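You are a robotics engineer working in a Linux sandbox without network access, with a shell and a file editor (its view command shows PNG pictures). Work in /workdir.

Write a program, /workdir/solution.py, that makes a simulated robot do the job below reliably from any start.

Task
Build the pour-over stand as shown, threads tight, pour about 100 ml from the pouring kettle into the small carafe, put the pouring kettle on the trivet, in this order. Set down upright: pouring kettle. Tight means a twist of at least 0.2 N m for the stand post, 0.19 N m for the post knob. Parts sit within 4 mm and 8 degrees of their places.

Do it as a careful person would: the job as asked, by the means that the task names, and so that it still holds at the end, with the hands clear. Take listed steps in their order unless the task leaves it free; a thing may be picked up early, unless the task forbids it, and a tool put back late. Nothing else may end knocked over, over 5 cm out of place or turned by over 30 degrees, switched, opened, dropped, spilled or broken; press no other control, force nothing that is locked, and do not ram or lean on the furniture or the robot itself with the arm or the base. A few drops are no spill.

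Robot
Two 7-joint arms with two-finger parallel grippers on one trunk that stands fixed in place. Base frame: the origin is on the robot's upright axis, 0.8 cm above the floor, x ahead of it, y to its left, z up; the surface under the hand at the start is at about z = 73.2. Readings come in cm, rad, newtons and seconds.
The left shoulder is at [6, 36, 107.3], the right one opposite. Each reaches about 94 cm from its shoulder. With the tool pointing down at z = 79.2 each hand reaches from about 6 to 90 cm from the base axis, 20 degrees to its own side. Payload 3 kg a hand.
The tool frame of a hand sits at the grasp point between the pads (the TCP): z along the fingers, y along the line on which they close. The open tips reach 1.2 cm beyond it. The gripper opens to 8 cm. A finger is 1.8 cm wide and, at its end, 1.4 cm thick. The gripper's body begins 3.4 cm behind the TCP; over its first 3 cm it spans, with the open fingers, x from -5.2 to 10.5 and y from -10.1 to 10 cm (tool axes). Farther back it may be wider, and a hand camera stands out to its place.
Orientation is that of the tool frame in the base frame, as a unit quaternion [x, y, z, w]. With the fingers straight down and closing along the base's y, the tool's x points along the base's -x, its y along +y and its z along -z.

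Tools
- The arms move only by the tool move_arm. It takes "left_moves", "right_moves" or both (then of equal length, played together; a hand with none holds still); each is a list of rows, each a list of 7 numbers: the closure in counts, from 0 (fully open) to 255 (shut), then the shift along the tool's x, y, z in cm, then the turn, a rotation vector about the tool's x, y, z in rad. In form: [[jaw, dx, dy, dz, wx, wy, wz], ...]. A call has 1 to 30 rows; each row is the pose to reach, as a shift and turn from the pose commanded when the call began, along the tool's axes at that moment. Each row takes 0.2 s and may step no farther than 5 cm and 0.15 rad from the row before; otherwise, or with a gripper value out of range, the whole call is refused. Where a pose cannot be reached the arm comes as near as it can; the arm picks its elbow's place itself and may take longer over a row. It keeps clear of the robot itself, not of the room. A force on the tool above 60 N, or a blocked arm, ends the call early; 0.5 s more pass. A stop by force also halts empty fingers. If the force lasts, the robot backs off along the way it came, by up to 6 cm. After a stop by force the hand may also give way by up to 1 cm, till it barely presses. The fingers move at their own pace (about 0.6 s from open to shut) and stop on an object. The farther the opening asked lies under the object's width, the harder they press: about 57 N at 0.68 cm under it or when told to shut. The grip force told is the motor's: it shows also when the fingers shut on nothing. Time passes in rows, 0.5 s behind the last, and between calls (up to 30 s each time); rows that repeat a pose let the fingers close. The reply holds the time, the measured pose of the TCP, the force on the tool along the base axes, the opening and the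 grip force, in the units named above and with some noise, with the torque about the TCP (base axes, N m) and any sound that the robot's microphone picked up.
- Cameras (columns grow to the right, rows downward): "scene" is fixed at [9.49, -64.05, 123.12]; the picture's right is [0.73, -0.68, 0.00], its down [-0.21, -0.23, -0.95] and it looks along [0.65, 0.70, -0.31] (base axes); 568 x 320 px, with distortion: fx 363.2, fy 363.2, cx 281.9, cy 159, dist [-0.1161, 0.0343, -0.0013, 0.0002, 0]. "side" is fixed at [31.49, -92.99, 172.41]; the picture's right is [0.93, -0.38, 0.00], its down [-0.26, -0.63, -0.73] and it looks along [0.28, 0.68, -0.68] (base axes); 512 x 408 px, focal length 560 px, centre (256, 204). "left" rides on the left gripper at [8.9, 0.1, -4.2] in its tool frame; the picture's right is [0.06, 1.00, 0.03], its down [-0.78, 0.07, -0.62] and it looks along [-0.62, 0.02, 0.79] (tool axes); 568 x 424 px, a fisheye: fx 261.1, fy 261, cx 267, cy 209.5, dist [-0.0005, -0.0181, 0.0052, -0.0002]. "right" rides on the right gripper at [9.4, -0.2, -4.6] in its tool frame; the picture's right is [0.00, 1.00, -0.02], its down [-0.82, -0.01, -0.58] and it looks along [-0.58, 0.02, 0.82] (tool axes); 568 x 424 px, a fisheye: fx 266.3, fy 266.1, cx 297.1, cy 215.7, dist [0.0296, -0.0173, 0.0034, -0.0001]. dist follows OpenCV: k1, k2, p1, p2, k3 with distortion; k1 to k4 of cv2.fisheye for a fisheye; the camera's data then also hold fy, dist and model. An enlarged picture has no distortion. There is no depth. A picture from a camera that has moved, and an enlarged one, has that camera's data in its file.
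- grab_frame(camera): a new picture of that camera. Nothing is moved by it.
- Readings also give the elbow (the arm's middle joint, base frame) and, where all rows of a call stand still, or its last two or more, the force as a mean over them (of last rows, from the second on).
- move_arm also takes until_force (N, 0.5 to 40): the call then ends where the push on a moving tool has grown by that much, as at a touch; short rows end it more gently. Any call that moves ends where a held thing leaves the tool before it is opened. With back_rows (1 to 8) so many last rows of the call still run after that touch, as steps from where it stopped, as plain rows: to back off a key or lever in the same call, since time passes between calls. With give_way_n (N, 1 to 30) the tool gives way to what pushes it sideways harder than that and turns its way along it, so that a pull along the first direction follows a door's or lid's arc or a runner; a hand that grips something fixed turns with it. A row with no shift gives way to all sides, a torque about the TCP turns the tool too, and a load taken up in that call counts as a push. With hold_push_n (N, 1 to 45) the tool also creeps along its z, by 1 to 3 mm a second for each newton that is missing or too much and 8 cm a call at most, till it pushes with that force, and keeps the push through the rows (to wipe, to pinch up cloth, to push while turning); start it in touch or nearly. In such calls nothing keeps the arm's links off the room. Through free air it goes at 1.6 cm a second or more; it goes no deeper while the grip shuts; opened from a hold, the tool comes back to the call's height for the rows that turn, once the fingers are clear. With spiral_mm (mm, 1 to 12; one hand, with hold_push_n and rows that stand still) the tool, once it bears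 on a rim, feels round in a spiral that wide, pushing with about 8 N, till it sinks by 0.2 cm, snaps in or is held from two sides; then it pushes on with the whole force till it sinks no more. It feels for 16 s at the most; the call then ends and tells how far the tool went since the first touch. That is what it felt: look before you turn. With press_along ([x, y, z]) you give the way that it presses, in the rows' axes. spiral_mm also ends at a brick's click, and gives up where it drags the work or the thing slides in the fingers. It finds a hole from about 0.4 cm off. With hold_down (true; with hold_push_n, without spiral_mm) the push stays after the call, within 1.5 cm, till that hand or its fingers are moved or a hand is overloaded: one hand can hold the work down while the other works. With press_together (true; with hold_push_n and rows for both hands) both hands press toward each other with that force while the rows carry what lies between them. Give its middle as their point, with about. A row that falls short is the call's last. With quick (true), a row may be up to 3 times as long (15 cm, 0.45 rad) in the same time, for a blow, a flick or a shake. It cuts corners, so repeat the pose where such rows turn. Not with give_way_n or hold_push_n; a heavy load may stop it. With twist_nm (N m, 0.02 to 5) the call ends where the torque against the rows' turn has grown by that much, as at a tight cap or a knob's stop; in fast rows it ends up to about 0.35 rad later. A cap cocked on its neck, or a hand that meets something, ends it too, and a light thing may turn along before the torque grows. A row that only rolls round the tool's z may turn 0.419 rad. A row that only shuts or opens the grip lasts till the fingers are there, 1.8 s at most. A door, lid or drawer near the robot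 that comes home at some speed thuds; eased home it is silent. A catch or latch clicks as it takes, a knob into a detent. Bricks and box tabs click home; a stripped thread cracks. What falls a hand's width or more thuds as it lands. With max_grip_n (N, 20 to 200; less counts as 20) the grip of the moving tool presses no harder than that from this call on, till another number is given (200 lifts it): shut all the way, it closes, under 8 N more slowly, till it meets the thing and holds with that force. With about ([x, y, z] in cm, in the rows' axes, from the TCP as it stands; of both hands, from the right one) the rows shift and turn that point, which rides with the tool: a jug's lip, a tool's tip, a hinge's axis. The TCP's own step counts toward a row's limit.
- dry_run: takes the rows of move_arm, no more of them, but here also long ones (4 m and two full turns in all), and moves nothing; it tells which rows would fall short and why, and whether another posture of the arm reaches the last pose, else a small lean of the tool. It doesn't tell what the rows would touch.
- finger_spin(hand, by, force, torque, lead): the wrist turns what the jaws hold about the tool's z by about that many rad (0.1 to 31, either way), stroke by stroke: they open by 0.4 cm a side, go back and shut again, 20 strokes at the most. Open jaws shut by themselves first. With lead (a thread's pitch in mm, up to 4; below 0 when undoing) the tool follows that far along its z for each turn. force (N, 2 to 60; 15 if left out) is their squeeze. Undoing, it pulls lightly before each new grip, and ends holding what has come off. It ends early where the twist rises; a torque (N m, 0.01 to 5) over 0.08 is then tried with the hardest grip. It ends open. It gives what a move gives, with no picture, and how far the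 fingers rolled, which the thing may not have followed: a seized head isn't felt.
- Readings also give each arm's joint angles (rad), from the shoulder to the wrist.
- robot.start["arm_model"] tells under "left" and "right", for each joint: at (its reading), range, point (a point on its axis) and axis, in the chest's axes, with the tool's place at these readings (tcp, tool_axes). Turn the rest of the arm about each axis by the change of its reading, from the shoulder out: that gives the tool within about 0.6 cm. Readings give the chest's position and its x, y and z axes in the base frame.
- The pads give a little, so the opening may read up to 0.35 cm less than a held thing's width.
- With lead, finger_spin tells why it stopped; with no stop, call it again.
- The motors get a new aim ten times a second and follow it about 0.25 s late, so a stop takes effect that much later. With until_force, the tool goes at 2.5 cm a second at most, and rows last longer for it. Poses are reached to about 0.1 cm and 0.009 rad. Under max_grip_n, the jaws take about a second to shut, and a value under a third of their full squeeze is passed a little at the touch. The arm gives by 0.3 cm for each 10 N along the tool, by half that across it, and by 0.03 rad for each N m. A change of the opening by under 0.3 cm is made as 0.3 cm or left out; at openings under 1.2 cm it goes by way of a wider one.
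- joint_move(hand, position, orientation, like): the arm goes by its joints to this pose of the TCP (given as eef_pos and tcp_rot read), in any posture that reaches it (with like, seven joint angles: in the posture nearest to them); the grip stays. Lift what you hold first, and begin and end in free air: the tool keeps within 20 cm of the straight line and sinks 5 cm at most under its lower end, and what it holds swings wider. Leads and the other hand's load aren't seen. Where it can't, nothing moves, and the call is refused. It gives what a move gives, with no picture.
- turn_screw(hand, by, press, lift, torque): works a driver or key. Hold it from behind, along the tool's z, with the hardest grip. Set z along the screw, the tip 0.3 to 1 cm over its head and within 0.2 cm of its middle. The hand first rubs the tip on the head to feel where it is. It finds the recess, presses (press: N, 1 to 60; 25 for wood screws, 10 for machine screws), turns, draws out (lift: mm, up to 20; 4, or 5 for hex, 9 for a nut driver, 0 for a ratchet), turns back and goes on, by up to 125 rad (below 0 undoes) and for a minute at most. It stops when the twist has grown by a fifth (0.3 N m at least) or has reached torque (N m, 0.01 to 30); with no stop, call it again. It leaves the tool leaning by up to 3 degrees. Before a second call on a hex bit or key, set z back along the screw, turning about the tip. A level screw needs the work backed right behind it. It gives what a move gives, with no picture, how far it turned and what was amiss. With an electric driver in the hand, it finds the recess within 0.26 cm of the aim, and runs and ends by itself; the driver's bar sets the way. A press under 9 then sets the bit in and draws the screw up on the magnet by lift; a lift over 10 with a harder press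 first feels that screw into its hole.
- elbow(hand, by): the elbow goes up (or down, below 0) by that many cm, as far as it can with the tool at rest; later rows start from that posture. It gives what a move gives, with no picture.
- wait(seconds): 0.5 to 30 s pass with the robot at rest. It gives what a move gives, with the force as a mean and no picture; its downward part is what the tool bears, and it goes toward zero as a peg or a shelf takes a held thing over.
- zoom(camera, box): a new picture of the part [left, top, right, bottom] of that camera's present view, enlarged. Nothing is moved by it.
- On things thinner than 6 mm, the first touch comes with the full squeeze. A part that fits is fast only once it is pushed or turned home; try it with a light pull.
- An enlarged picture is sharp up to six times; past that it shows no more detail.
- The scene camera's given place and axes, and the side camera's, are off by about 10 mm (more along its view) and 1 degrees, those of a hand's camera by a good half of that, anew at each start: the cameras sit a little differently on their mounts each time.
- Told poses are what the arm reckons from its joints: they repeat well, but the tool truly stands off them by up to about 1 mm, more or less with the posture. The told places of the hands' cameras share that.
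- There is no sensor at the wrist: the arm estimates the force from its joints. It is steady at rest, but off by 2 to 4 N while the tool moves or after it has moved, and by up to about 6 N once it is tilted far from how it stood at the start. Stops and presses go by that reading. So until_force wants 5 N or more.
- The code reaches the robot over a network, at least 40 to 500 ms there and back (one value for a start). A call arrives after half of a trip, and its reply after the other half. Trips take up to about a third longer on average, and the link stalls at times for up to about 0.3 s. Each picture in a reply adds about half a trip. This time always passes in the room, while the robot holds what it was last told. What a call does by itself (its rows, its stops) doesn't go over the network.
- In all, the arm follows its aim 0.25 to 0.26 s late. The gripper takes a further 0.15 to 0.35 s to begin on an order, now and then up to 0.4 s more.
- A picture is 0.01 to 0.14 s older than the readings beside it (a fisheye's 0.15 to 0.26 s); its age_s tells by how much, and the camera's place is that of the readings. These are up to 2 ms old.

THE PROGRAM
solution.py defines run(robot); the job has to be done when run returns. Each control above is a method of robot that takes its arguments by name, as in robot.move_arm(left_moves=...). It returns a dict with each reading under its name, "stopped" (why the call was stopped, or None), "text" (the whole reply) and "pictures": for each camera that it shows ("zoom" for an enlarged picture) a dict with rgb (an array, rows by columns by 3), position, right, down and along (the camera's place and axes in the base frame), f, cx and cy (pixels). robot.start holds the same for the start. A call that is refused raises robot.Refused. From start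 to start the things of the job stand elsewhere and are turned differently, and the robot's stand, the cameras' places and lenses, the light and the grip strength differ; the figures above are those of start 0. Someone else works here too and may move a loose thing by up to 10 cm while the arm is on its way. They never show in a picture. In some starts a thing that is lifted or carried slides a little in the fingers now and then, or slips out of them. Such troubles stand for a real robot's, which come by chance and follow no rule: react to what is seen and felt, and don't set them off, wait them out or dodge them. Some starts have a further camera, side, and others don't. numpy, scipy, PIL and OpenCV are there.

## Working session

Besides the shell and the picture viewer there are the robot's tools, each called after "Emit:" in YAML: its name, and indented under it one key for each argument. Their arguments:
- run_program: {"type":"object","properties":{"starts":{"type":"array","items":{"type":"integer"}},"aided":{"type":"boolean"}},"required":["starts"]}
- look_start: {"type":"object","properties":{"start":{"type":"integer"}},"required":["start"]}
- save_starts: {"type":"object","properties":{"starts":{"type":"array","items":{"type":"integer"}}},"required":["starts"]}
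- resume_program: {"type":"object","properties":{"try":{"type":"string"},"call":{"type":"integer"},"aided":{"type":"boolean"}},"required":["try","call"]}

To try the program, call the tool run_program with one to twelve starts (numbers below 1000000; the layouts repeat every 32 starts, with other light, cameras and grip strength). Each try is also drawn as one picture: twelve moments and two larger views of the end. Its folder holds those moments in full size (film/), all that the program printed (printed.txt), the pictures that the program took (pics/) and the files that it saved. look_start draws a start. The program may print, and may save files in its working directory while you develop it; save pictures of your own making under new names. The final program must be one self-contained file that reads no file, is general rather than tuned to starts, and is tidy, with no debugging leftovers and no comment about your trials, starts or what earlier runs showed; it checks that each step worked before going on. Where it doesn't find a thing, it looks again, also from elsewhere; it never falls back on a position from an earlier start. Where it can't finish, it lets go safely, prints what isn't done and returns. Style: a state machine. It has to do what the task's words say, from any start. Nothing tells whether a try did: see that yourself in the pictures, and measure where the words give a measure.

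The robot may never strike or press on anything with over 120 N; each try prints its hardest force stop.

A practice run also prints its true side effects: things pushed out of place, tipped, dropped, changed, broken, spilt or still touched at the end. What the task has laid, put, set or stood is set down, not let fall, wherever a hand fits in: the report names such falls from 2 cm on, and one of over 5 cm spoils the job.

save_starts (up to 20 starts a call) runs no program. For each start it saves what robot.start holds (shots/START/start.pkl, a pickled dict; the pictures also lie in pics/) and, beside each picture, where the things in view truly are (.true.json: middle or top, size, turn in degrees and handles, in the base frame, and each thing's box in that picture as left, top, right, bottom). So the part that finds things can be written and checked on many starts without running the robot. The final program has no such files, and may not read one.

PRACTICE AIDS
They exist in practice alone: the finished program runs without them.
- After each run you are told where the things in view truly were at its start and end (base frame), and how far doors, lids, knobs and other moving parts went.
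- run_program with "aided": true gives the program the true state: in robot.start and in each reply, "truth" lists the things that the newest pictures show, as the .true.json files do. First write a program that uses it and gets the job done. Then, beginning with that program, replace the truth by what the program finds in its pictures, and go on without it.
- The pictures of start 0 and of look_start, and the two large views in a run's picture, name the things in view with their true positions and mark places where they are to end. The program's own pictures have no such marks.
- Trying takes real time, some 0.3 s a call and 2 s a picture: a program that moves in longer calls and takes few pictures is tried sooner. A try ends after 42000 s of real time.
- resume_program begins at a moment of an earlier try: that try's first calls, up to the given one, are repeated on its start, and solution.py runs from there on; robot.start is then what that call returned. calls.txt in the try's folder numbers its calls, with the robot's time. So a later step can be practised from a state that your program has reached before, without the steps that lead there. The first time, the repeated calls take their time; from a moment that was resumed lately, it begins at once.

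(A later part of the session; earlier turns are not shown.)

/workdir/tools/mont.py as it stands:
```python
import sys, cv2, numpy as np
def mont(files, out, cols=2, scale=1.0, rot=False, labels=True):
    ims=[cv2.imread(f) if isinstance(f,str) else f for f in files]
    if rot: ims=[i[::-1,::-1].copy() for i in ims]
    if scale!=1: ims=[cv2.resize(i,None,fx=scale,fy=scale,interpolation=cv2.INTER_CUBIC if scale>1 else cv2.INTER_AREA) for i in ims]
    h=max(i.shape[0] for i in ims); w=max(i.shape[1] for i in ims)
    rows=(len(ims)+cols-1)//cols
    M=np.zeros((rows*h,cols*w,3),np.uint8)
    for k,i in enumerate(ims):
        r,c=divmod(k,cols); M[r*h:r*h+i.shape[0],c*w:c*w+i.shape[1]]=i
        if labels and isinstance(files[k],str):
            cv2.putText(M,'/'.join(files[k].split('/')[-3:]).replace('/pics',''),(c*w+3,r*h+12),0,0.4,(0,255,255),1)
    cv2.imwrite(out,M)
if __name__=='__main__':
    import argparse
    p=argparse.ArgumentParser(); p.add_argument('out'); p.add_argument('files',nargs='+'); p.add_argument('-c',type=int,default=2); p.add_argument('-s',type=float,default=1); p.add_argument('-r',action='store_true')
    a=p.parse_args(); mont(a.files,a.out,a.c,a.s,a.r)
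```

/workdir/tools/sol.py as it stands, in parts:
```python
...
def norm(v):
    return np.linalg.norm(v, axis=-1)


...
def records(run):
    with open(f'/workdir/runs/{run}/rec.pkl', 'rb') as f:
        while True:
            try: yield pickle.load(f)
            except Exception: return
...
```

Emit:
run_program:
  starts: [48,80,132,52,84,49,50,51,53,85]
  aided: true

```text
start 48: the program ran to its end; ended at 1091 s after 642 calls; force stops 0; side effects: none; picture: runs/060_start48/film.png
truly, at the start (base frame, cm): cork pad middle [64.0, 6.6, 74.8], turned -4.0 degrees; small carafe middle [79.6, 19.6, 80.3], turned -158.0 degrees; brass arm middle [65.7, -5.2, 75.1], turned -90.0 degrees; cone dripper middle [83.8, 8.3, 77.7], turned -100.0 degrees; stand post middle [69.0, 15.3, 75.5], turned -88.0 degrees; post knob middle [62.9, 24.8, 75.1], turned 74.0 degrees; pouring kettle middle [75.0, -37.2, 79.2], turned -16.0 degrees; trivet top [64.3, -19.3, 74.9], turned 165.0 degrees
truly, at the end (base frame, cm): cork pad middle [77.9, -11.5, 76.2], turned -34.0 degrees; small carafe middle [78.0, -11.5, 82.8], turned 112.0 degrees; brass arm middle [76.9, -7.8, 91.6], turned -75.0 degrees; cone dripper middle [77.9, -11.5, 93.0], turned -115.0 degrees; stand post middle [75.4, -2.6, 84.9], turned -120.0 degrees; post knob middle [75.4, -2.6, 93.6], turned 18.0 degrees; pouring kettle middle [63.7, -19.2, 80.0], turned -15.0 degrees; trivet top [64.3, -19.3, 74.9], turned 165.0 degrees
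truly, parts that move: sample box inner wall turns from 90 (shut) to 0 (open) degrees: -0 at the start, -0 to -0 on the way, -0 at the end; sample box wall top turns from 90 (shut) to 0 (open) degrees: -0 at the start, -0 to -0 on the way, -0 at the end; sample box front wall turns from 90 (shut) to 0 (open) degrees: -0 at the start, -0 to -0 on the way, -0 at the end; sample box left front ear turns from 90 (shut) to 0 (open) degrees: -0 at the start, -0 to -0 on the way, -0 at the end; sample box right front ear turns from 90 (shut) to 0 (open) degrees: -0 at the start, -0 to -0 on the way, -0 at the end; sample box left side turns from 90 (shut) to 0 (open) degrees: -0 at the start, -0 to -0 on the way, -0 at the end
Trouble in CARRY: the left hand did not arrive: stopped (left hand): the held thing left the tool; the commanded pose is now the measured one
poured 102 cpu 62

start 80: the program ran to its end; ended at 1225 s after 616 calls; force stops 0; side effects: none; picture: runs/060_start80/film.png
truly, at the start (base frame, cm): cork pad middle [64.0, 6.6, 74.8], turned -4.0 degrees; small carafe middle [79.6, 19.6, 80.3], turned -158.0 degrees; brass arm middle [65.7, -5.2, 75.1], turned -90.0 degrees; cone dripper middle [83.8, 8.3, 77.7], turned -100.0 degrees; stand post middle [68.9, 15.4, 75.5], turned -88.0 degrees; post knob middle [62.9, 24.8, 75.1], turned 74.0 degrees; pouring kettle middle [75.0, -37.2, 79.2], turned -16.0 degrees; trivet top [64.3, -19.3, 74.9], turned 165.0 degrees; trivet middle [64.3, -19.3, 74.5], turned -105.0 degrees
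truly, at the end (base frame, cm): cork pad middle [77.8, -11.9, 76.2], turned -47.0 degrees; small carafe middle [77.9, -11.9, 82.8], turned -169.0 degrees; brass arm middle [77.2, -8.1, 91.6], turned -81.0 degrees; cone dripper middle [77.8, -11.9, 93.0], turned -118.0 degrees; stand post middle [76.4, -2.8, 84.9], turned -138.0 degrees; post knob middle [76.4, -2.8, 93.6], turned 105.0 degrees; pouring kettle middle [63.6, -19.1, 80.0], turned -15.0 degrees; trivet top [64.3, -19.3, 74.9], turned 165.0 degrees
truly, parts that move: sample box inner wall turns from 90 (shut) to 0 (open) degrees: -0 at the start, -0 to -0 on the way, -0 at the end; sample box wall top turns from 90 (shut) to 0 (open) degrees: -0 at the start, -0 to -0 on the way, -0 at the end; sample box front wall turns from 90 (shut) to 0 (open) degrees: -0 at the start, -0 to -0 on the way, -0 at the end; sample box right front ear turns from 90 (shut) to 0 (open) degrees: -0 at the start, -0 to -0 on the way, -0 at the end; sample box left front ear turns from 90 (shut) to 0 (open) degrees: -0 at the start, -0 to -0 on the way, -0 at the end; sink unit cupboard door turns from 0 (shut) to 94 (open) degrees: 0 at the start, 0 to 0 on the way, 0 at the end; sample box left side turns from 90 (shut) to 0 (open) degrees: -0 at the start, -0 to -0 on the way, -0 at the end
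Trouble in PICK: the carafe has been moved
poured 99 cpu 61

start 132: the program ran to its end; ended at 1019 s after 599 calls; force stops 1, the hardest at 60 N; side effects: none; picture: runs/060_start132/film.png
truly, at the start (base frame, cm): cork pad middle [67.6, 12.4, 75.4], turned -108.0 degrees; small carafe middle [70.7, 28.1, 80.9], turned 96.0 degrees; brass arm middle [62.8, -1.0, 75.7], turned -106.0 degrees; cone dripper middle [84.6, 13.8, 78.3], turned -122.0 degrees; stand post middle [75.3, 14.8, 76.1], turned -38.0 degrees; post knob middle [82.7, 25.7, 75.7], turned -4.0 degrees; pouring kettle middle [72.4, -28.9, 79.8], turned -35.0 degrees; trivet top [62.1, -14.9, 75.4], turned -178.0 degrees; trivet middle [62.1, -14.9, 75.1], turned -88.0 degrees; sample box inner wall middle [68.2, -41.2, 74.9], turned to -0.0 degrees (shut 90.0, open 0.0); sample box wall top middle [67.8, -44.1, 74.9], turned to -0.0 degrees (shut 90.0, open 0.0); sample box right front ear middle [56.7, -45.5, 74.9], turned to -0.0 degrees (shut 90.0, open 0.0)
truly, at the end (base frame, cm): cork pad middle [76.9, -4.3, 76.8], turned 152.0 degrees; small carafe middle [76.8, -4.1, 83.4], turned 22.0 degrees; brass arm middle [76.9, -0.3, 92.2], turned -88.0 degrees; cone dripper middle [77.0, -4.1, 93.6], turned -105.0 degrees; stand post middle [76.6, 5.1, 85.5], turned -56.0 degrees; post knob middle [76.6, 5.1, 94.2], turned -16.0 degrees; pouring kettle middle [61.5, -14.7, 80.6], turned -16.0 degrees; trivet top [62.1, -14.9, 75.4], turned -178.0 degrees
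truly, parts that move: sample box inner wall turns from 90 (shut) to 0 (open) degrees: -0 at the start, -0 to -0 on the way, -0 at the end; sample box wall top turns from 90 (shut) to 0 (open) degrees: -0 at the start, -0 to -0 on the way, -0 at the end; sample box right front ear turns from 90 (shut) to 0 (open) degrees: -0 at the start, -0 to -0 on the way, -0 at the end; sample box front wall turns from 90 (shut) to 0 (open) degrees: -0 at the start, -0 to -0 on the way, -0 at the end; sample box left front ear turns from 90 (shut) to 0 (open) degrees: -0 at the start, -0 to -0 on the way, -0 at the end; sample box right side turns from 90 (shut) to 0 (open) degrees: -0 at the start, -0 to -0 on the way, -0 at the end; sample box left side turns from 90 (shut) to 0 (open) degrees: -0 at the start, -0 to -0 on the way, -0 at the end
Trouble in PICK: the fingers missed the brass arm
poured 102 cpu 63

start 52: the program ran to its end; ended at 1263 s after 769 calls; force stops 0; side effects: none; picture: runs/060_start52/film.png
truly, at the start (base frame, cm): cork pad middle [90.1, -14.4, 74.0], turned 64.0 degrees; small carafe middle [71.5, 7.6, 79.5], turned -120.0 degrees; brass arm middle [75.4, -40.9, 74.3], turned -25.0 degrees; cone dripper middle [83.3, 2.6, 76.9], turned -122.0 degrees; stand post middle [72.0, -6.0, 74.7], turned -179.0 degrees; post knob middle [58.4, -20.0, 74.2], turned -94.0 degrees; pouring kettle middle [63.3, -47.5, 78.4], turned 164.0 degrees; trivet top [58.8, -32.8, 74.0], turned 168.0 degrees
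truly, at the end (base frame, cm): cork pad middle [76.8, -23.1, 75.4], turned 51.0 degrees; small carafe middle [77.0, -23.0, 81.9], turned -148.0 degrees; brass arm middle [74.8, -19.8, 90.8], turned -57.0 degrees; cone dripper middle [76.9, -23.1, 92.2], turned -138.0 degrees; stand post middle [71.8, -15.3, 84.1], turned 47.0 degrees; post knob middle [71.8, -15.3, 92.8], turned -122.0 degrees; pouring kettle middle [59.4, -32.9, 79.2], turned 165.0 degrees; trivet top [58.8, -32.8, 74.0], turned 168.0 degrees
truly, parts that move: sample box inner wall turns from 90 (shut) to 0 (open) degrees: -0 at the start, -0 to -0 on the way, -0 at the end; sample box wall top turns from 90 (shut) to 0 (open) degrees: -0 at the start, -0 to -0 on the way, -0 at the end; sample box left front ear turns from 90 (shut) to 0 (open) degrees: -0 at the start, -0 to -0 on the way, -0 at the end; sample box front wall turns from 90 (shut) to 0 (open) degrees: -0 at the start, -0 to -0 on the way, -0 at the end; sample box left side turns from 90 (shut) to 0 (open) degrees: -0 at the start, -0 to -0 on the way, -0 at the end; sample box left back ear turns from 90 (shut) to 0 (open) degrees: 0 at the start, 0 to 0 on the way, 0 at the end; sample box right front ear turns from 90 (shut) to 0 (open) degrees: -0 at the start, -0 to -0 on the way, -0 at the end; sample box right side turns from 90 (shut) to 0 (open) degrees: -0 at the start, -0 to -0 on the way, -0 at the end
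Trouble in SCREW: the base is not where it was
Trouble in SCREW: the base is not where it was
Trouble in SCREW: the base is not where it was
Trouble in SCREW: the base is not where it was
poured 98 cpu 82

start 84: the program ran to its end; ended at 912 s after 516 calls; force stops 0; side effects: none; picture: runs/060_start84/film.png
truly, at the start (base frame, cm): cork pad middle [90.1, -14.4, 74.0], turned 64.0 degrees; small carafe middle [71.5, 7.6, 79.5], turned -120.0 degrees; brass arm middle [75.4, -40.9, 74.3], turned -25.0 degrees; cone dripper middle [83.3, 2.6, 76.9], turned -122.0 degrees; stand post middle [71.9, -6.0, 74.7], turned -179.0 degrees; post knob middle [58.4, -20.0, 74.2], turned -94.0 degrees; pouring kettle middle [63.3, -47.5, 78.4], turned 164.0 degrees; trivet top [58.8, -32.8, 74.0], turned 168.0 degrees
truly, at the end (base frame, cm): cork pad middle [76.9, -23.2, 75.4], turned 51.0 degrees; small carafe middle [77.1, -23.0, 81.9], turned -148.0 degrees; brass arm middle [75.0, -19.7, 90.8], turned -55.0 degrees; cone dripper middle [77.2, -23.0, 92.2], turned -135.0 degrees; stand post middle [71.9, -15.3, 84.1], turned 47.0 degrees; post knob middle [71.9, -15.3, 92.8], turned -129.0 degrees; pouring kettle middle [59.4, -32.9, 79.2], turned 165.0 degrees; trivet top [58.8, -32.8, 74.0], turned 168.0 degrees
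truly, parts that move: sample box inner wall turns from 90 (shut) to 0 (open) degrees: -0 at the start, -0 to -0 on the way, -0 at the end; sample box wall top turns from 90 (shut) to 0 (open) degrees: -0 at the start, -0 to -0 on the way, -0 at the end; sample box front wall turns from 90 (shut) to 0 (open) degrees: -0 at the start, -0 to -0 on the way, -0 at the end; sample box left front ear turns from 90 (shut) to 0 (open) degrees: -0 at the start, -0 to -0 on the way, -0 at the end; sample box right front ear turns from 90 (shut) to 0 (open) degrees: -0 at the start, -0 to -0 on the way, -0 at the end; sample box right side turns from 90 (shut) to 0 (open) degrees: -0 at the start, -0 to -0 on the way, -0 at the end
poured 97 cpu 55

start 49: the program ran to its end; ended at 947 s after 560 calls; force stops 0; side effects: none; picture: runs/060_start49/film.png
truly, at the start (base frame, cm): cork pad middle [56.6, 36.3, 74.1], turned 106.0 degrees; small carafe middle [61.7, 50.4, 79.5], turned 149.0 degrees; brass arm middle [56.0, 20.5, 74.4], turned -67.0 degrees; cone dripper middle [78.6, 47.6, 76.9], turned -116.0 degrees; stand post middle [50.8, 47.3, 74.4], turned -112.0 degrees; post knob middle [50.7, 41.5, 74.3], turned 124.0 degrees; pouring kettle middle [73.4, -5.9, 78.5], turned -3.0 degrees; trivet top [68.9, 4.9, 74.1], turned -154.0 degrees
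truly, at the end (base frame, cm): cork pad middle [73.9, 19.8, 75.5], turned 137.0 degrees; small carafe middle [73.7, 19.8, 82.0], turned 138.0 degrees; brass arm middle [73.6, 23.8, 90.9], turned -85.0 degrees; cone dripper middle [74.0, 19.9, 92.2], turned -152.0 degrees; stand post middle [73.1, 29.1, 84.1], turned 33.0 degrees; post knob middle [73.1, 29.1, 92.8], turned 117.0 degrees; pouring kettle middle [68.3, 4.8, 79.3], turned -15.0 degrees; trivet top [68.9, 4.9, 74.1], turned -154.0 degrees
truly, parts that move: sample box inner wall turns from 90 (shut) to 0 (open) degrees: -0 at the start, -0 to -0 on the way, -0 at the end; sample box right front ear turns from 90 (shut) to 0 (open) degrees: -0 at the start, -0 to -0 on the way, -0 at the end; sample box wall top turns from 90 (shut) to 0 (open) degrees: -0 at the start, -0 to -0 on the way, -0 at the end; sample box front wall turns from 90 (shut) to 0 (open) degrees: -0 at the start, -0 to -0 on the way, -0 at the end; sample box left front ear turns from 90 (shut) to 0 (open) degrees: -0 at the start, -0 to -0 on the way, -0 at the end; sample box right side turns from 90 (shut) to 0 (open) degrees: -0 at the start, -0 to -0 on the way, -0 at the end
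Trouble in PICK: the carafe has been moved
poured 107 cpu 54

start 50: the program ran to its end; ended at 906 s after 505 calls; force stops 0; side effects: none; picture: runs/060_start50/film.png
truly, at the start (base frame, cm): cork pad middle [64.7, 28.2, 75.4], turned 82.0 degrees; small carafe middle [59.9, 36.4, 80.9], turned 116.0 degrees; brass arm middle [59.1, 13.1, 75.7], turned -81.0 degrees; cone dripper middle [80.6, 38.2, 78.3], turned -51.0 degrees; stand post middle [79.0, 27.5, 76.1], turned -164.0 degrees; post knob middle [54.9, 22.4, 75.7], turned -111.0 degrees; pouring kettle middle [70.9, -21.5, 79.8], turned 1.0 degrees; trivet top [61.8, -8.1, 75.4], turned 173.0 degrees; trivet middle [61.8, -8.1, 75.1], turned -97.0 degrees
truly, at the end (base frame, cm): cork pad middle [74.1, 7.8, 76.8], turned -7.0 degrees; small carafe middle [74.1, 7.8, 83.4], turned 99.0 degrees; brass arm middle [73.3, 11.6, 92.2], turned -78.0 degrees; cone dripper middle [74.0, 7.8, 93.6], turned -81.0 degrees; stand post middle [72.1, 16.9, 85.5], turned -77.0 degrees; post knob middle [72.1, 16.9, 94.2], turned -136.0 degrees; pouring kettle middle [61.1, -8.0, 80.6], turned 0.0 degrees; trivet top [61.8, -8.1, 75.4], turned 173.0 degrees
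truly, parts that move: sample box inner wall turns from 90 (shut) to 0 (open) degrees: -0 at the start, -0 to -0 on the way, -0 at the end; sample box wall top turns from 90 (shut) to 0 (open) degrees: -0 at the start, -0 to -0 on the way, -0 at the end; sample box front wall turns from 90 (shut) to 0 (open) degrees: -0 at the start, -0 to -0 on the way, -0 at the end; sample box left front ear turns from 90 (shut) to 0 (open) degrees: -0 at the start, -0 to -0 on the way, -0 at the end; sample box right front ear turns from 90 (shut) to 0 (open) degrees: -0 at the start, -0 to -0 on the way, -0 at the end; sample box right side turns from 90 (shut) to 0 (open) degrees: -0 at the start, -0 to -0 on the way, -0 at the end; sample box left side turns from 90 (shut) to 0 (open) degrees: -0 at the start, -0 to -0 on the way, -0 at the end
poured 100 cpu 54

start 51: the program ran to its end; ended at 955 s after 581 calls; force stops 0; side effects: none; picture: runs/060_start51/film.png
truly, at the start (base frame, cm): cork pad middle [64.6, 44.2, 74.8], turned -119.0 degrees; small carafe middle [72.4, 52.3, 80.3], turned 42.0 degrees; brass arm middle [67.2, 23.8, 75.1], turned -87.0 degrees; cone dripper middle [82.7, 51.8, 77.7], turned 87.0 degrees; stand post middle [76.8, 39.8, 75.5], turned 24.0 degrees; post knob middle [77.4, 46.1, 75.1], turned -127.0 degrees; pouring kettle middle [83.5, -5.3, 79.2], turned 178.0 degrees; trivet top [72.1, 9.1, 74.9], turned -157.0 degrees
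truly, at the end (base frame, cm): cork pad middle [80.2, 22.0, 76.2], turned -125.0 degrees; small carafe middle [80.0, 21.9, 82.8], turned 21.0 degrees; brass arm middle [80.5, 26.0, 91.6], turned -95.0 degrees; cone dripper middle [80.2, 22.1, 93.0], turned 37.0 degrees; stand post middle [80.9, 31.3, 84.9], turned -107.0 degrees; post knob middle [80.9, 31.3, 93.6], turned 67.0 degrees; pouring kettle middle [72.6, 9.1, 80.0], turned 177.0 degrees; trivet top [72.1, 9.1, 74.9], turned -157.0 degrees
truly, parts that move: sample box inner wall turns from 90 (shut) to 0 (open) degrees: -0 at the start, -0 to -0 on the way, -0 at the end; sample box wall top turns from 90 (shut) to 0 (open) degrees: -0 at the start, -0 to -0 on the way, -0 at the end; sample box front wall turns from 90 (shut) to 0 (open) degrees: -0 at the start, -0 to -0 on the way, -0 at the end; sample box left front ear turns from 90 (shut) to 0 (open) degrees: -0 at the start, -0 to -0 on the way, -0 at the end; sample box right front ear turns from 90 (shut) to 0 (open) degrees: -0 at the start, -0 to -0 on the way, -0 at the end; sample box right side turns from 90 (shut) to 0 (open) degrees: -0 at the start, -0 to -0 on the way, -0 at the end; sample box right back ear turns from 90 (shut) to 0 (open) degrees: 0 at the start, 0 to 0 on the way, 0 at the end; sample box right lid wing turns from 90 (shut) to 0 (open) degrees: 0 at the start, 0 to 0 on the way, 0 at the end
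Trouble in PICK: the knob has been moved
poured 101 cpu 56

start 53: the program ran to its end; ended at 940 s after 532 calls; force stops 0; side effects: po nut is still touched; picture: runs/060_start53/film.png
truly, at the start (base frame, cm): cork pad middle [66.6, 6.3, 74.4], turned 98.0 degrees; small carafe middle [91.3, 9.5, 79.8], turned 147.0 degrees; brass arm middle [63.8, -9.7, 74.7], turned -112.0 degrees; cone dripper middle [72.5, 18.3, 77.3], turned 47.0 degrees; stand post middle [61.3, 19.4, 74.8], turned 148.0 degrees; post knob middle [77.4, 2.8, 74.6], turned 130.0 degrees; pouring kettle middle [65.2, -42.8, 78.8], turned -32.0 degrees; trivet top [62.0, -26.8, 74.4], turned 161.0 degrees
truly, at the end (base frame, cm): cork pad middle [76.0, -13.7, 75.8], turned 99.0 degrees; small carafe middle [75.8, -13.3, 82.5], turned 88.0 degrees; brass arm middle [76.0, -10.0, 91.0], turned -90.0 degrees; cone dripper middle [72.7, 12.3, 76.9], turned 60.0 degrees; stand post middle [76.0, -4.5, 84.4], turned 87.0 degrees; post knob middle [76.1, -4.5, 98.4], turned 126.0 degrees; pouring kettle middle [65.2, -42.8, 78.8], turned -32.0 degrees; trivet top [62.0, -26.8, 74.4], turned 161.0 degrees; stand base middle [76.0, -10.6, 75.2], turned -90.0 degrees; pour-over stand leaflet middle [106.9, -12.8, 87.0], turned -102.0 degrees; trivet middle [62.0, -26.8, 74.1], turned -109.0 degrees
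truly, parts that move: sample box inner wall turns from 90 (shut) to 0 (open) degrees: -0 at the start, -0 to -0 on the way, -0 at the end; sample box wall top turns from 90 (shut) to 0 (open) degrees: -0 at the start, -0 to -0 on the way, -0 at the end; sample box front wall turns from 90 (shut) to 0 (open) degrees: -0 at the start, -0 to -0 on the way, -0 at the end; sample box left front ear turns from 90 (shut) to 0 (open) degrees: -0 at the start, -0 to -0 on the way, -0 at the end; sample box right front ear turns from 90 (shut) to 0 (open) degrees: -0 at the start, -0 to -0 on the way, -0 at the end
Trouble in LIFT: the right hand did not arrive: stopped in row 6 (right hand): the held thing left the tool; the commanded pose is now the measured one
Trouble in AIM: the dripper has been moved
Trouble in SEARCH: the dripper was not found
Trouble in SEARCH: the dripper was not found
Trouble in SEARCH: the dripper was not found
Trouble in SEARCH: the dripper was not found
poured 0 cpu 73

start 85: the program ran to its end; ended at 1004 s after 596 calls; force stops 0; side effects: none; picture: runs/060_start85/film.png
truly, at the start (base frame, cm): cork pad middle [66.6, 6.3, 74.4], turned 98.0 degrees; small carafe middle [91.3, 9.6, 79.8], turned 147.0 degrees; brass arm middle [63.8, -9.7, 74.7], turned -112.0 degrees; cone dripper middle [72.5, 18.3, 77.3], turned 47.0 degrees; stand post middle [61.3, 19.4, 74.8], turned 148.0 degrees; post knob middle [77.4, 2.8, 74.6], turned 130.0 degrees; pouring kettle middle [65.2, -42.8, 78.8], turned -32.0 degrees; trivet top [62.0, -26.8, 74.4], turned 161.0 degrees; trivet middle [62.0, -26.8, 74.1], turned -109.0 degrees
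truly, at the end (base frame, cm): cork pad middle [76.0, -13.8, 75.8], turned 92.0 degrees; small carafe middle [75.9, -13.8, 82.3], turned 158.0 degrees; brass arm middle [75.9, -9.9, 91.2], turned -91.0 degrees; cone dripper middle [75.8, -13.7, 92.6], turned 32.0 degrees; stand post middle [76.0, -4.5, 84.4], turned 100.0 degrees; post knob middle [76.0, -4.5, 93.1], turned -12.0 degrees; pouring kettle middle [61.5, -26.5, 79.6], turned -31.0 degrees; trivet top [62.0, -26.8, 74.4], turned 161.0 degrees
truly, parts that move: sample box inner wall turns from 90 (shut) to 0 (open) degrees: -0 at the start, -0 to -0 on the way, -0 at the end; sample box wall top turns from 90 (shut) to 0 (open) degrees: -0 at the start, -0 to -0 on the way, -0 at the end; sample box front wall turns from 90 (shut) to 0 (open) degrees: -0 at the start, -0 to -0 on the way, -0 at the end; sample box left front ear turns from 90 (shut) to 0 (open) degrees: -0 at the start, -0 to -0 on the way, -0 at the end; sample box right front ear turns from 90 (shut) to 0 (open) degrees: -0 at the start, -0 to -0 on the way, -0 at the end; sample box right side turns from 90 (shut) to 0 (open) degrees: -0 at the start, -0 to -0 on the way, -0 at the end; sample box left side turns from 90 (shut) to 0 (open) degrees: -0 at the start, -0 to -0 on the way, -0 at the end
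Trouble in SEAT: the carafe did not come to rest in its place
Trouble in CARRY: the right hand did not arrive: stopped (right hand): the held thing left the tool; the commanded pose is now the measured one
poured 97 cpu 63
```

```bash
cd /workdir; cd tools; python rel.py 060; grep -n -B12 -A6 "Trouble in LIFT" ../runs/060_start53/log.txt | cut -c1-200
```

```text
48  armyaw 0  base 1.0/6°  cara-base 0.16  cara-cork 0.10/6.6  cork-base 0.07  drip-arm 0.02  drip-base 0.07
49  armyaw 0  base 1.2/-9°  cara-base 0.19  cara-cork 0.20/6.5  cork-base 0.06  drip-arm 0.09  drip-base 0.12
50  armyaw -1  base 0.6/-3°  cara-base 0.14  cara-cork 0.00/6.6  cork-base 0.14  drip-arm 0.11  drip-base 0.23
51  armyaw 0  base 0.1/-1°  cara-base 0.20  cara-cork 0.22/6.6  cork-base 0.10  drip-arm 0.07  drip-base 0.09
52  armyaw 1  base 0.0/0°  cara-base 0.24  cara-cork 0.22/6.5  cork-base 0.06  drip-arm 0.07  drip-base 0.10
53  base 0.1/0°  cara-base 0.59  cara-cork 0.45/6.7  cork-base 0.15
80  armyaw 0  base 0.8/0°  cara-base 0.09  cara-cork 0.10/6.6  cork-base 0.01  drip-arm 0.00  drip-base 0.01
84  armyaw 3  base 0.0/0°  cara-base 0.32  cara-cork 0.28/6.5  cork-base 0.09  drip-arm 0.15  drip-base 0.41
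85  armyaw -1  base 0.1/0°  cara-base 0.11  cara-cork 0.10/6.5  cork-base 0.05  drip-arm 0.06  drip-base 0.21
132  armyaw 1  base 1.2/7°  cara-base 0.08  cara-cork 0.22/6.6  cork-base 0.16  drip-arm 0.06  drip-base 0.15
194-    stroke p94 turned=0.14 dz=0.01 off=[ 0.06  0.08 -0.07] force=[-0.3 -0.7  1.4] gap=2.11
195-    screw p94 to_go=-1.69 vain=7
196-RELEASE ['post'] right  call 327 t 584.0 cpu 38 cost 0.9
197-CHECK ['post'] right  call 329 t 588.6 cpu 38 cost 0.9
198-    measure p95 base by=[-0.03 -0.02  0.  ] like=1.37 err=[ 0.07  0.03 -0.16]
199-    check p95 post off=[-0.11  0.03 -0.  ] rot=[-0.14 -0.01  0.  ] like=1.38 err=[-0.04  0.   -0.11]
200-PLAN ['brass arm'] right  call 330 t 588.6 cpu 38 cost 0.9
201-PICK ['brass arm'] right  call 330 t 588.6 cpu 39 cost 2.0
202-    measure p97 brass arm by=[-0.12 -0.01  0.  ] like=1.45 err=[-0.07 -0.02 -0.16]
203-    measure p98 brass arm by=[-0.02  0.    0.  ] like=1.44 err=[-0.09 -0.02 -0.16]
204-LIFT ['brass arm'] right  call 340 t 609.8 cpu 40 cost 2.0
205-    ! move_arm  stopped in row 6 (right hand): the held thing left the tool; the commanded pose is now the measured one {}
206:Trouble in LIFT: the right hand did not arrive: stopped in row 6 (right hand): the held thing left the tool; the commanded pose is now the measured one
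207-RECOVER ['brass arm'] right  call 341 t 611.5 cpu 40 cost 2.0
208-SEARCH ['brass arm'] right  call 343 t 615.7 cpu 40 cost 2.0
209-    search p100 brass arm merit=[1.46 0.73 0.72]
210-SEARCH ['brass arm'] right  call 351 t 626.9 cpu 42 cost 0.8
211-PLAN ['brass arm'] right  call 351 t 626.9 cpu 42 cost 0.8
212-PICK ['brass arm'] right  call 351 t 626.9 cpu 43 cost 2.0
```

View /workdir/runs/060_start53/film.png

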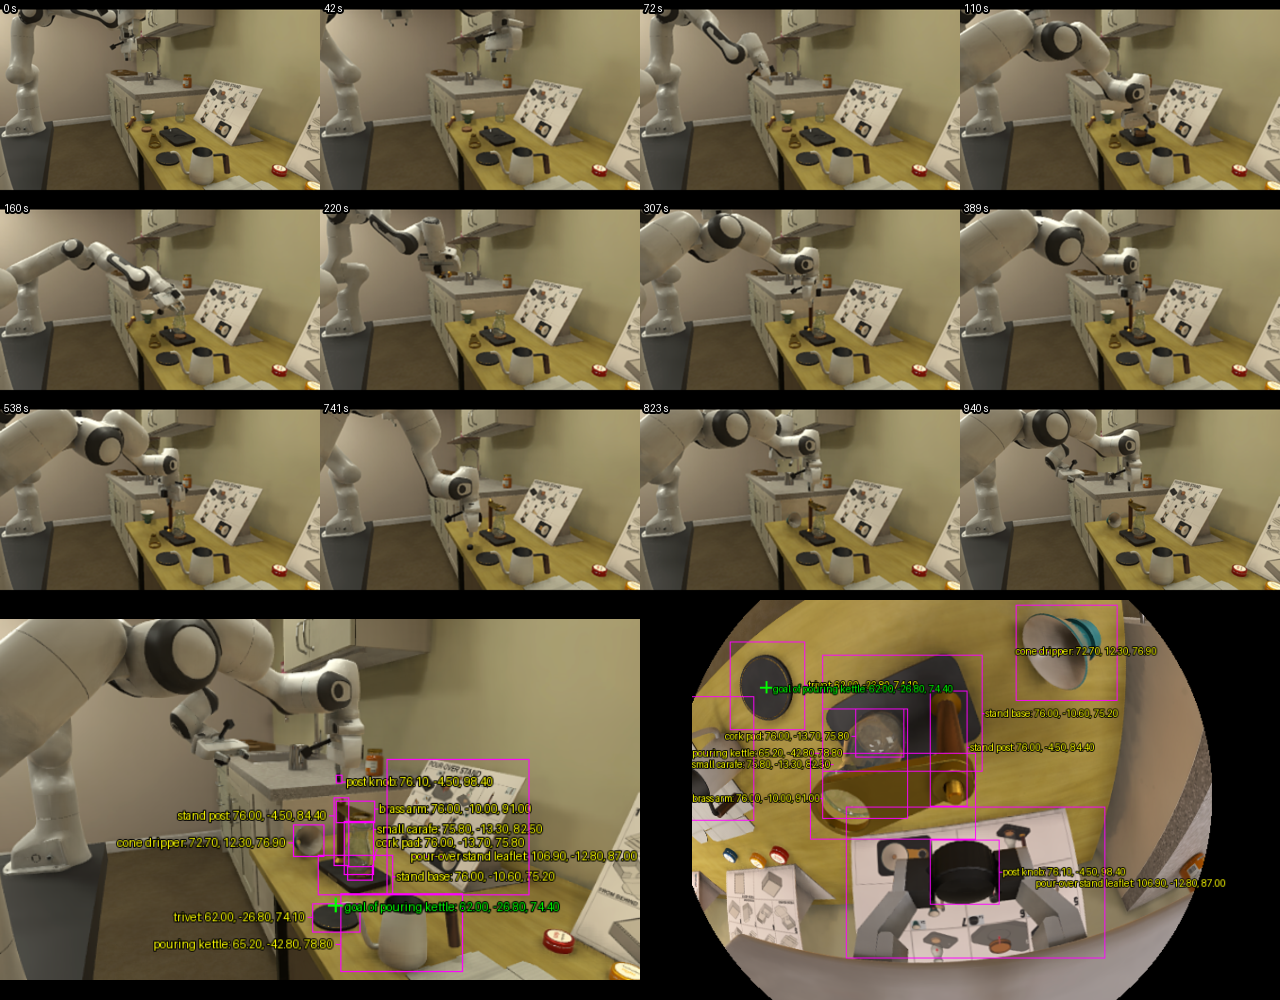

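```bash
cd /workdir/tools; sed -n 212,262p ../runs/060_start53/log.txt | cut -c1-150; cat > t1.py <<'EOF'
from rl import *
last={}
for r in records('060_start53'):
    if r[0]=='pic':
        for n in ('cone dripper','small carafe','post knob'):
            t=r[2]['truth'].get(n)
            if t and (n not in last or norm(np.array(t['centre'])-last[n])>.15) and r[2]['held'] not in ('carafe','knob') or (t and n=='cone dripper' and norm(np.array(t['centre'])-last[n])>.15): print(r[3],r[2]['state'],r[2]['step'],n,t['centre']); last[n]=np.array(t['centre'])
EOF
python t1.py
```

```text
PICK ['brass arm'] right  call 351 t 626.9 cpu 43 cost 2.0
    measure p102 brass arm by=[-0.08  0.05  0.  ] like=1.44 err=[-0.11 -0.01 -0.16]
    measure p103 brass arm by=[-0.02  0.01  0.  ] like=1.42 err=[-0.12 -0.01 -0.16]
LIFT ['brass arm'] right  call 361 t 648.0 cpu 43 cost 2.0
    hold p104 brass arm by=[-0.01  0.   -0.01] rot=[ 0.03 -0.08 -0.23] like=1.42 err=[-0.06 -0.08 -0.14]
CARRY ['brass arm'] right  call 363 t 650.6 cpu 44 cost 2.0
AIM ['brass arm'] right  call 366 t 656.4 cpu 44 cost 1.0
    hold p105 brass arm by=[-0. -0.  0.] rot=[0.04 0.14 0.02] like=1.41 err=[-0.01  0.02 -0.15]
    measure p107 base by=[-0.05 -0.05 -0.  ] like=1.44 err=[ 0.01 -0.02 -0.16]
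    measure p107 post by=[-0.01  0.04 -0.  ] like=1.35 err=[-0.01 -0.04 -0.11]
    hold p108 brass arm by=[-0.   -0.    0.01] rot=[ 0.05 -0.04  0.  ] like=1.43 err=[-0.1   0.   -0.15]
    aim p108 miss=[-0.    0.01]
SEAT ['brass arm'] right  call 371 t 660.5 cpu 45 cost 1.0
    seat p108 high=-0.11
RELEASE ['brass arm'] right  call 373 t 671.5 cpu 45 cost 1.0
CHECK ['brass arm'] right  call 375 t 676.2 cpu 45 cost 1.0
    measure p109 base by=[ 0.06  0.03 -0.  ] like=1.47 err=[ 0.06  0.05 -0.16]
    check p109 brass arm off=[-0.05  0.04 -0.  ] rot=[ 0.47  2.42 -0.26] like=1.48 err=[-0.02  0.03 -0.09]
PLAN ['knob'] right  call 378 t 679.1 cpu 45 cost 0.8
PICK ['knob'] left via call 378 t 679.1 cpu 47 cost 8.7
    measure p111 knob by=[-0.05 -0.04  0.  ] like=1.39 err=[-0.07  0.01 -0.11]
    measure p112 knob by=[ 0.02 -0.01  0.  ] like=1.33 err=[-0.05  0.   -0.11]
LIFT ['knob'] left via call 390 t 703.2 cpu 48 cost 8.7
    hold p113 knob by=[ 0.01  0.   -0.01] rot=[-0.    0.   -0.01] like=1.38 err=[ 0.05 -0.01 -0.13]
CARRY ['knob'] left via call 392 t 705.8 cpu 48 cost 8.7
AIM ['knob'] left via call 396 t 714.1 cpu 49 cost 1.0
    hold p114 knob by=[0.01 0.   0.  ] rot=[-0.    0.03 -0.01] like=1.42 err=[-0.01  0.02 -0.15]
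    hold p116 knob by=[ 0. -0. -0.] rot=[ 0.   -0.03 -0.  ] like=1.36 err=[ 0.   -0.03 -0.18]
    aim p116 miss=[ 0.03 -0.07]
SEAT ['knob'] left via call 400 t 717.9 cpu 50 cost 1.0
    seat p116 high=0.02
RELEASE ['knob'] left via call 401 t 722.3 cpu 50 cost 1.0
PLAN ['knob'] left via call 403 t 727.1 cpu 50 cost 1.0
PICK ['knob'] right  call 403 t 727.1 cpu 51 cost 2.4
    measure p118 knob by=[-0.04 -0.04  0.  ] like=1.48 err=[-0.07 -0.01 -0.11]
    measure p119 knob by=[-0.05  0.03 -0.  ] like=1.49 err=[-0.12  0.02 -0.11]
LIFT ['knob'] right  call 415 t 751.0 cpu 51 cost 2.4
    hold p120 knob by=[-0.01  0.   -0.  ] rot=[-0.    0.01  0.  ] like=1.39 err=[-0.1   0.03 -0.12]
CARRY ['knob'] right  call 417 t 753.6 cpu 51 cost 2.4
AIM ['knob'] right  call 420 t 759.6 cpu 52 cost 1.2
    hold p121 knob by=[-0.   -0.    0.01] rot=[0.   0.04 0.  ] like=1.35 err=[-0.02 -0.01 -0.22]
    around p122 dripper like=0.21
    around p123 dripper like=0.17
Trouble in AIM: the dripper has been moved
RECOVER ['knob'] right  call 423 t 759.6 cpu 52 cost 1.2
SEARCH ['knob'] right  call 423 t 759.6 cpu 52 cost 1.2
    search p125 dripper merit=[0.35 0.27 0.27]
    around p126 dripper like=0.15
    search p126 dripper merit=[0.31 0.12 0.  ]
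    around p127 dripper like=0.13
    search p127 dripper merit=[0.56 0.46 0.18]
0 CALIBRATE ['cork pad'] cone dripper [72.5, 18.3, 77.3]
0 CALIBRATE ['cork pad'] small carafe [91.3, 9.5, 79.8]
0 CALIBRATE ['cork pad'] post knob [77.4, 2.8, 74.6]
37 CHECK ['carafe'] small carafe [75.8, -13.3, 82.5]
110 PICK ['knob'] cone dripper [74.1, 12.3, 77.3]
112 PICK ['knob'] cone dripper [73.7, 13.6, 77.7]
113 LIFT ['knob'] cone dripper [72.7, 12.3, 76.9]
117 PICK ['knob'] post knob [59.2, -15.0, 74.6]
```

```bash
cd /workdir/tools; python rl.py 060:53 110,37,35,36 2 1.0; grep -n -A22 "^PICK \['carafe" ../runs/060_start53/log.txt | cut -c1-170;  grep -n -A42 "^PICK \['carafe" ../runs/060_start85/log.txt | cut -c1-170 | grep -v measure
```

```text
38:PICK ['carafe'] left  call 76 t 120.7 cpu 19 cost 3.1
39-    measure p29 carafe by=[ 0.03 -0.05  0.  ] like=1.97 err=[ 0.2   0.09 -0.12]
40-    measure p30 carafe by=[ 0.   -0.03  0.  ] like=1.83 err=[ 0.2   0.06 -0.12]
41-LIFT ['carafe'] left  call 89 t 147.1 cpu 19 cost 3.1
42-    hold p31 carafe by=[-0.02  0.   -0.13] rot=[-0.02 -0.05  0.19] like=2.07 err=[ 0.03 -0.02 -0.05]
43-CARRY ['carafe'] left  call 91 t 149.7 cpu 19 cost 3.1
44-AIM ['carafe'] left  call 94 t 155.8 cpu 19 cost 0.9
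45-    hold p32 carafe by=[-0.    0.   -0.01] rot=[-0.   -0.1   0.02] like=2.01 err=[ 0.03 -0.05 -0.08]
46-    measure p34 base by=[ 0.07 -0.13  0.  ] like=1.52 err=[-0.03 -0.11 -0.16]
47-    measure p34 cork pad by=[-0.23  0.44 -0.  ] like=1.35 err=[-0.26  0.28 -0.16]
48-    hold p35 carafe by=[-0.  0. -0.] rot=[ 0.    0.04 -0.03] like=2.05 err=[ 0.04 -0.09 -0.13]
49-    aim p35 miss=[-0.01  0.04]
50-SEAT ['carafe'] left  call 99 t 160.1 cpu 20 cost 0.9
51-    hold p36 carafe by=[-0. -0. -0.] rot=[ 0.01  0.19 -0.1 ] like=2.04 err=[ 0.01 -0.1  -0.06]
52-    seat p36 high=0.47
53-    spiral p36 high=0.34
54-RELEASE ['carafe'] left  call 102 t 182.5 cpu 20 cost 0.9
55-CHECK ['carafe'] left  call 104 t 188.1 cpu 20 cost 0.9
56-    measure p37 base by=[ 0.26 -0.5   0.  ] like=1.43 err=[ 0.   -0.16 -0.16]
57-    check p37 carafe off=[-0.07  0.27  0.01] rot=[ 0.05 -0.02 -0.  ] like=1.46 err=[ 0.23 -0.44 -0.41]
58-PLAN ['post'] left  call 105 t 188.1 cpu 20 cost 0.9
59-PICK ['post'] left via call 105 t 188.1 cpu 26 cost 8.2
60-    measure p39 post by=[ 0.03  0.15 -0.09] like=1.43 err=[ 0.02  0.16 -0.26]
36:PICK ['carafe'] left  call 62 t 84.9 cpu 16 cost 3.1
39-LIFT ['carafe'] left  call 76 t 108.9 cpu 17 cost 3.1
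40-    hold p29 carafe by=[ 0.31  0.   -0.12] rot=[-0.02 -0.3  -0.15] like=1.79 err=[ 0.14 -0.03  0.22]
41-CARRY ['carafe'] left  call 78 t 111.3 cpu 17 cost 3.1
42-AIM ['carafe'] left  call 81 t 116.0 cpu 17 cost 1.0
43-    hold p30 carafe by=[-0.01  0.01  0.05] rot=[-0.01 -0.48  0.07] like=1.83 err=[0.08 0.01 0.23]
45-    hold p33 carafe by=[-0.    0.    0.01] rot=[ 0.   -0.36  0.15] like=1.84 err=[ 0.08 -0.03  0.27]
46-    aim p33 miss=[-0.14 -0.04]
47-    hold p34 carafe by=[-0.  0.  0.] rot=[0.   0.04 0.13] like=1.84 err=[0.08 0.04 0.14]
48-    aim p34 miss=[0.01 0.07]
49-    hold p35 carafe by=[-0.  0.  0.] rot=[-0.    0.02  0.06] like=1.81 err=[0.04 0.03 0.19]
50-    aim p35 miss=[ 0.02 -0.07]
51-SEAT ['carafe'] left  call 90 t 122.8 cpu 18 cost 1.0
52-    hold p36 carafe by=[-0.  0. -0.] rot=[-0.01 -0.2  -0.04] like=1.81 err=[0.03 0.01 0.19]
53-    seat p36 high=0.47
54-    spiral p36 high=0.4
55-Trouble in SEAT: the carafe did not come to rest in its place
56-RECOVER ['carafe'] left  call 93 t 144.2 cpu 18 cost 1.0
57-SEARCH ['carafe'] left  call 94 t 146.4 cpu 18 cost 1.0
58-PLAN ['carafe'] left  call 94 t 146.4 cpu 18 cost 1.0
59-    hold p37 carafe by=[ 0.    0.   -0.01] rot=[ 0.01 -0.95  0.12] like=1.81 err=[ 0.12 -0.05  0.21]
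60-CARRY ['carafe'] left  call 95 t 146.4 cpu 18 cost 1.0
61-AIM ['carafe'] left  call 97 t 148.8 cpu 18 cost 0.9
62-    hold p38 carafe by=[ 0.01  0.   -0.  ] rot=[ 0.01 -0.13  0.21] like=1.85 err=[ 0.04 -0.03  0.19]
64-    hold p41 carafe by=[0.   0.   0.01] rot=[ 0.01 -0.07  0.17] like=1.77 err=[0.1  0.04 0.17]
65-    aim p41 miss=[0.04 0.08]
66-    hold p42 carafe by=[-0.  0.  0.] rot=[ 0.   -0.03  0.1 ] like=1.81 err=[0.1  0.04 0.19]
67-    aim p42 miss=[-0.1  -0.04]
68-    hold p43 carafe by=[ 0.  0. -0.] rot=[0.   0.05 0.05] like=1.78 err=[ 0.03 -0.02  0.19]
69-    aim p43 miss=[ 0.04 -0.04]
70-SEAT ['carafe'] left  call 106 t 155.4 cpu 19 cost 0.9
71-    hold p44 carafe by=[-0.    0.    0.01] rot=[-0.02 -0.13 -0.18] like=1.8 err=[0.12 0.02 0.18]
72-    seat p44 high=0.45
73-    spiral p44 high=0.38
74-RELEASE ['carafe'] left  call 109 t 176.6 cpu 19 cost 0.9
75-CHECK ['carafe'] left  call 111 t 181.8 cpu 19 cost 0.9
77-    check p45 carafe off=[-0.   -0.13  0.  ] rot=[ 0.07 -0.15 -0.  ] like=1.86 err=[ 0.09 -0.12 -0.17]
78-PLAN ['post'] left  call 114 t 185.7 cpu 20 cost 0.8
```

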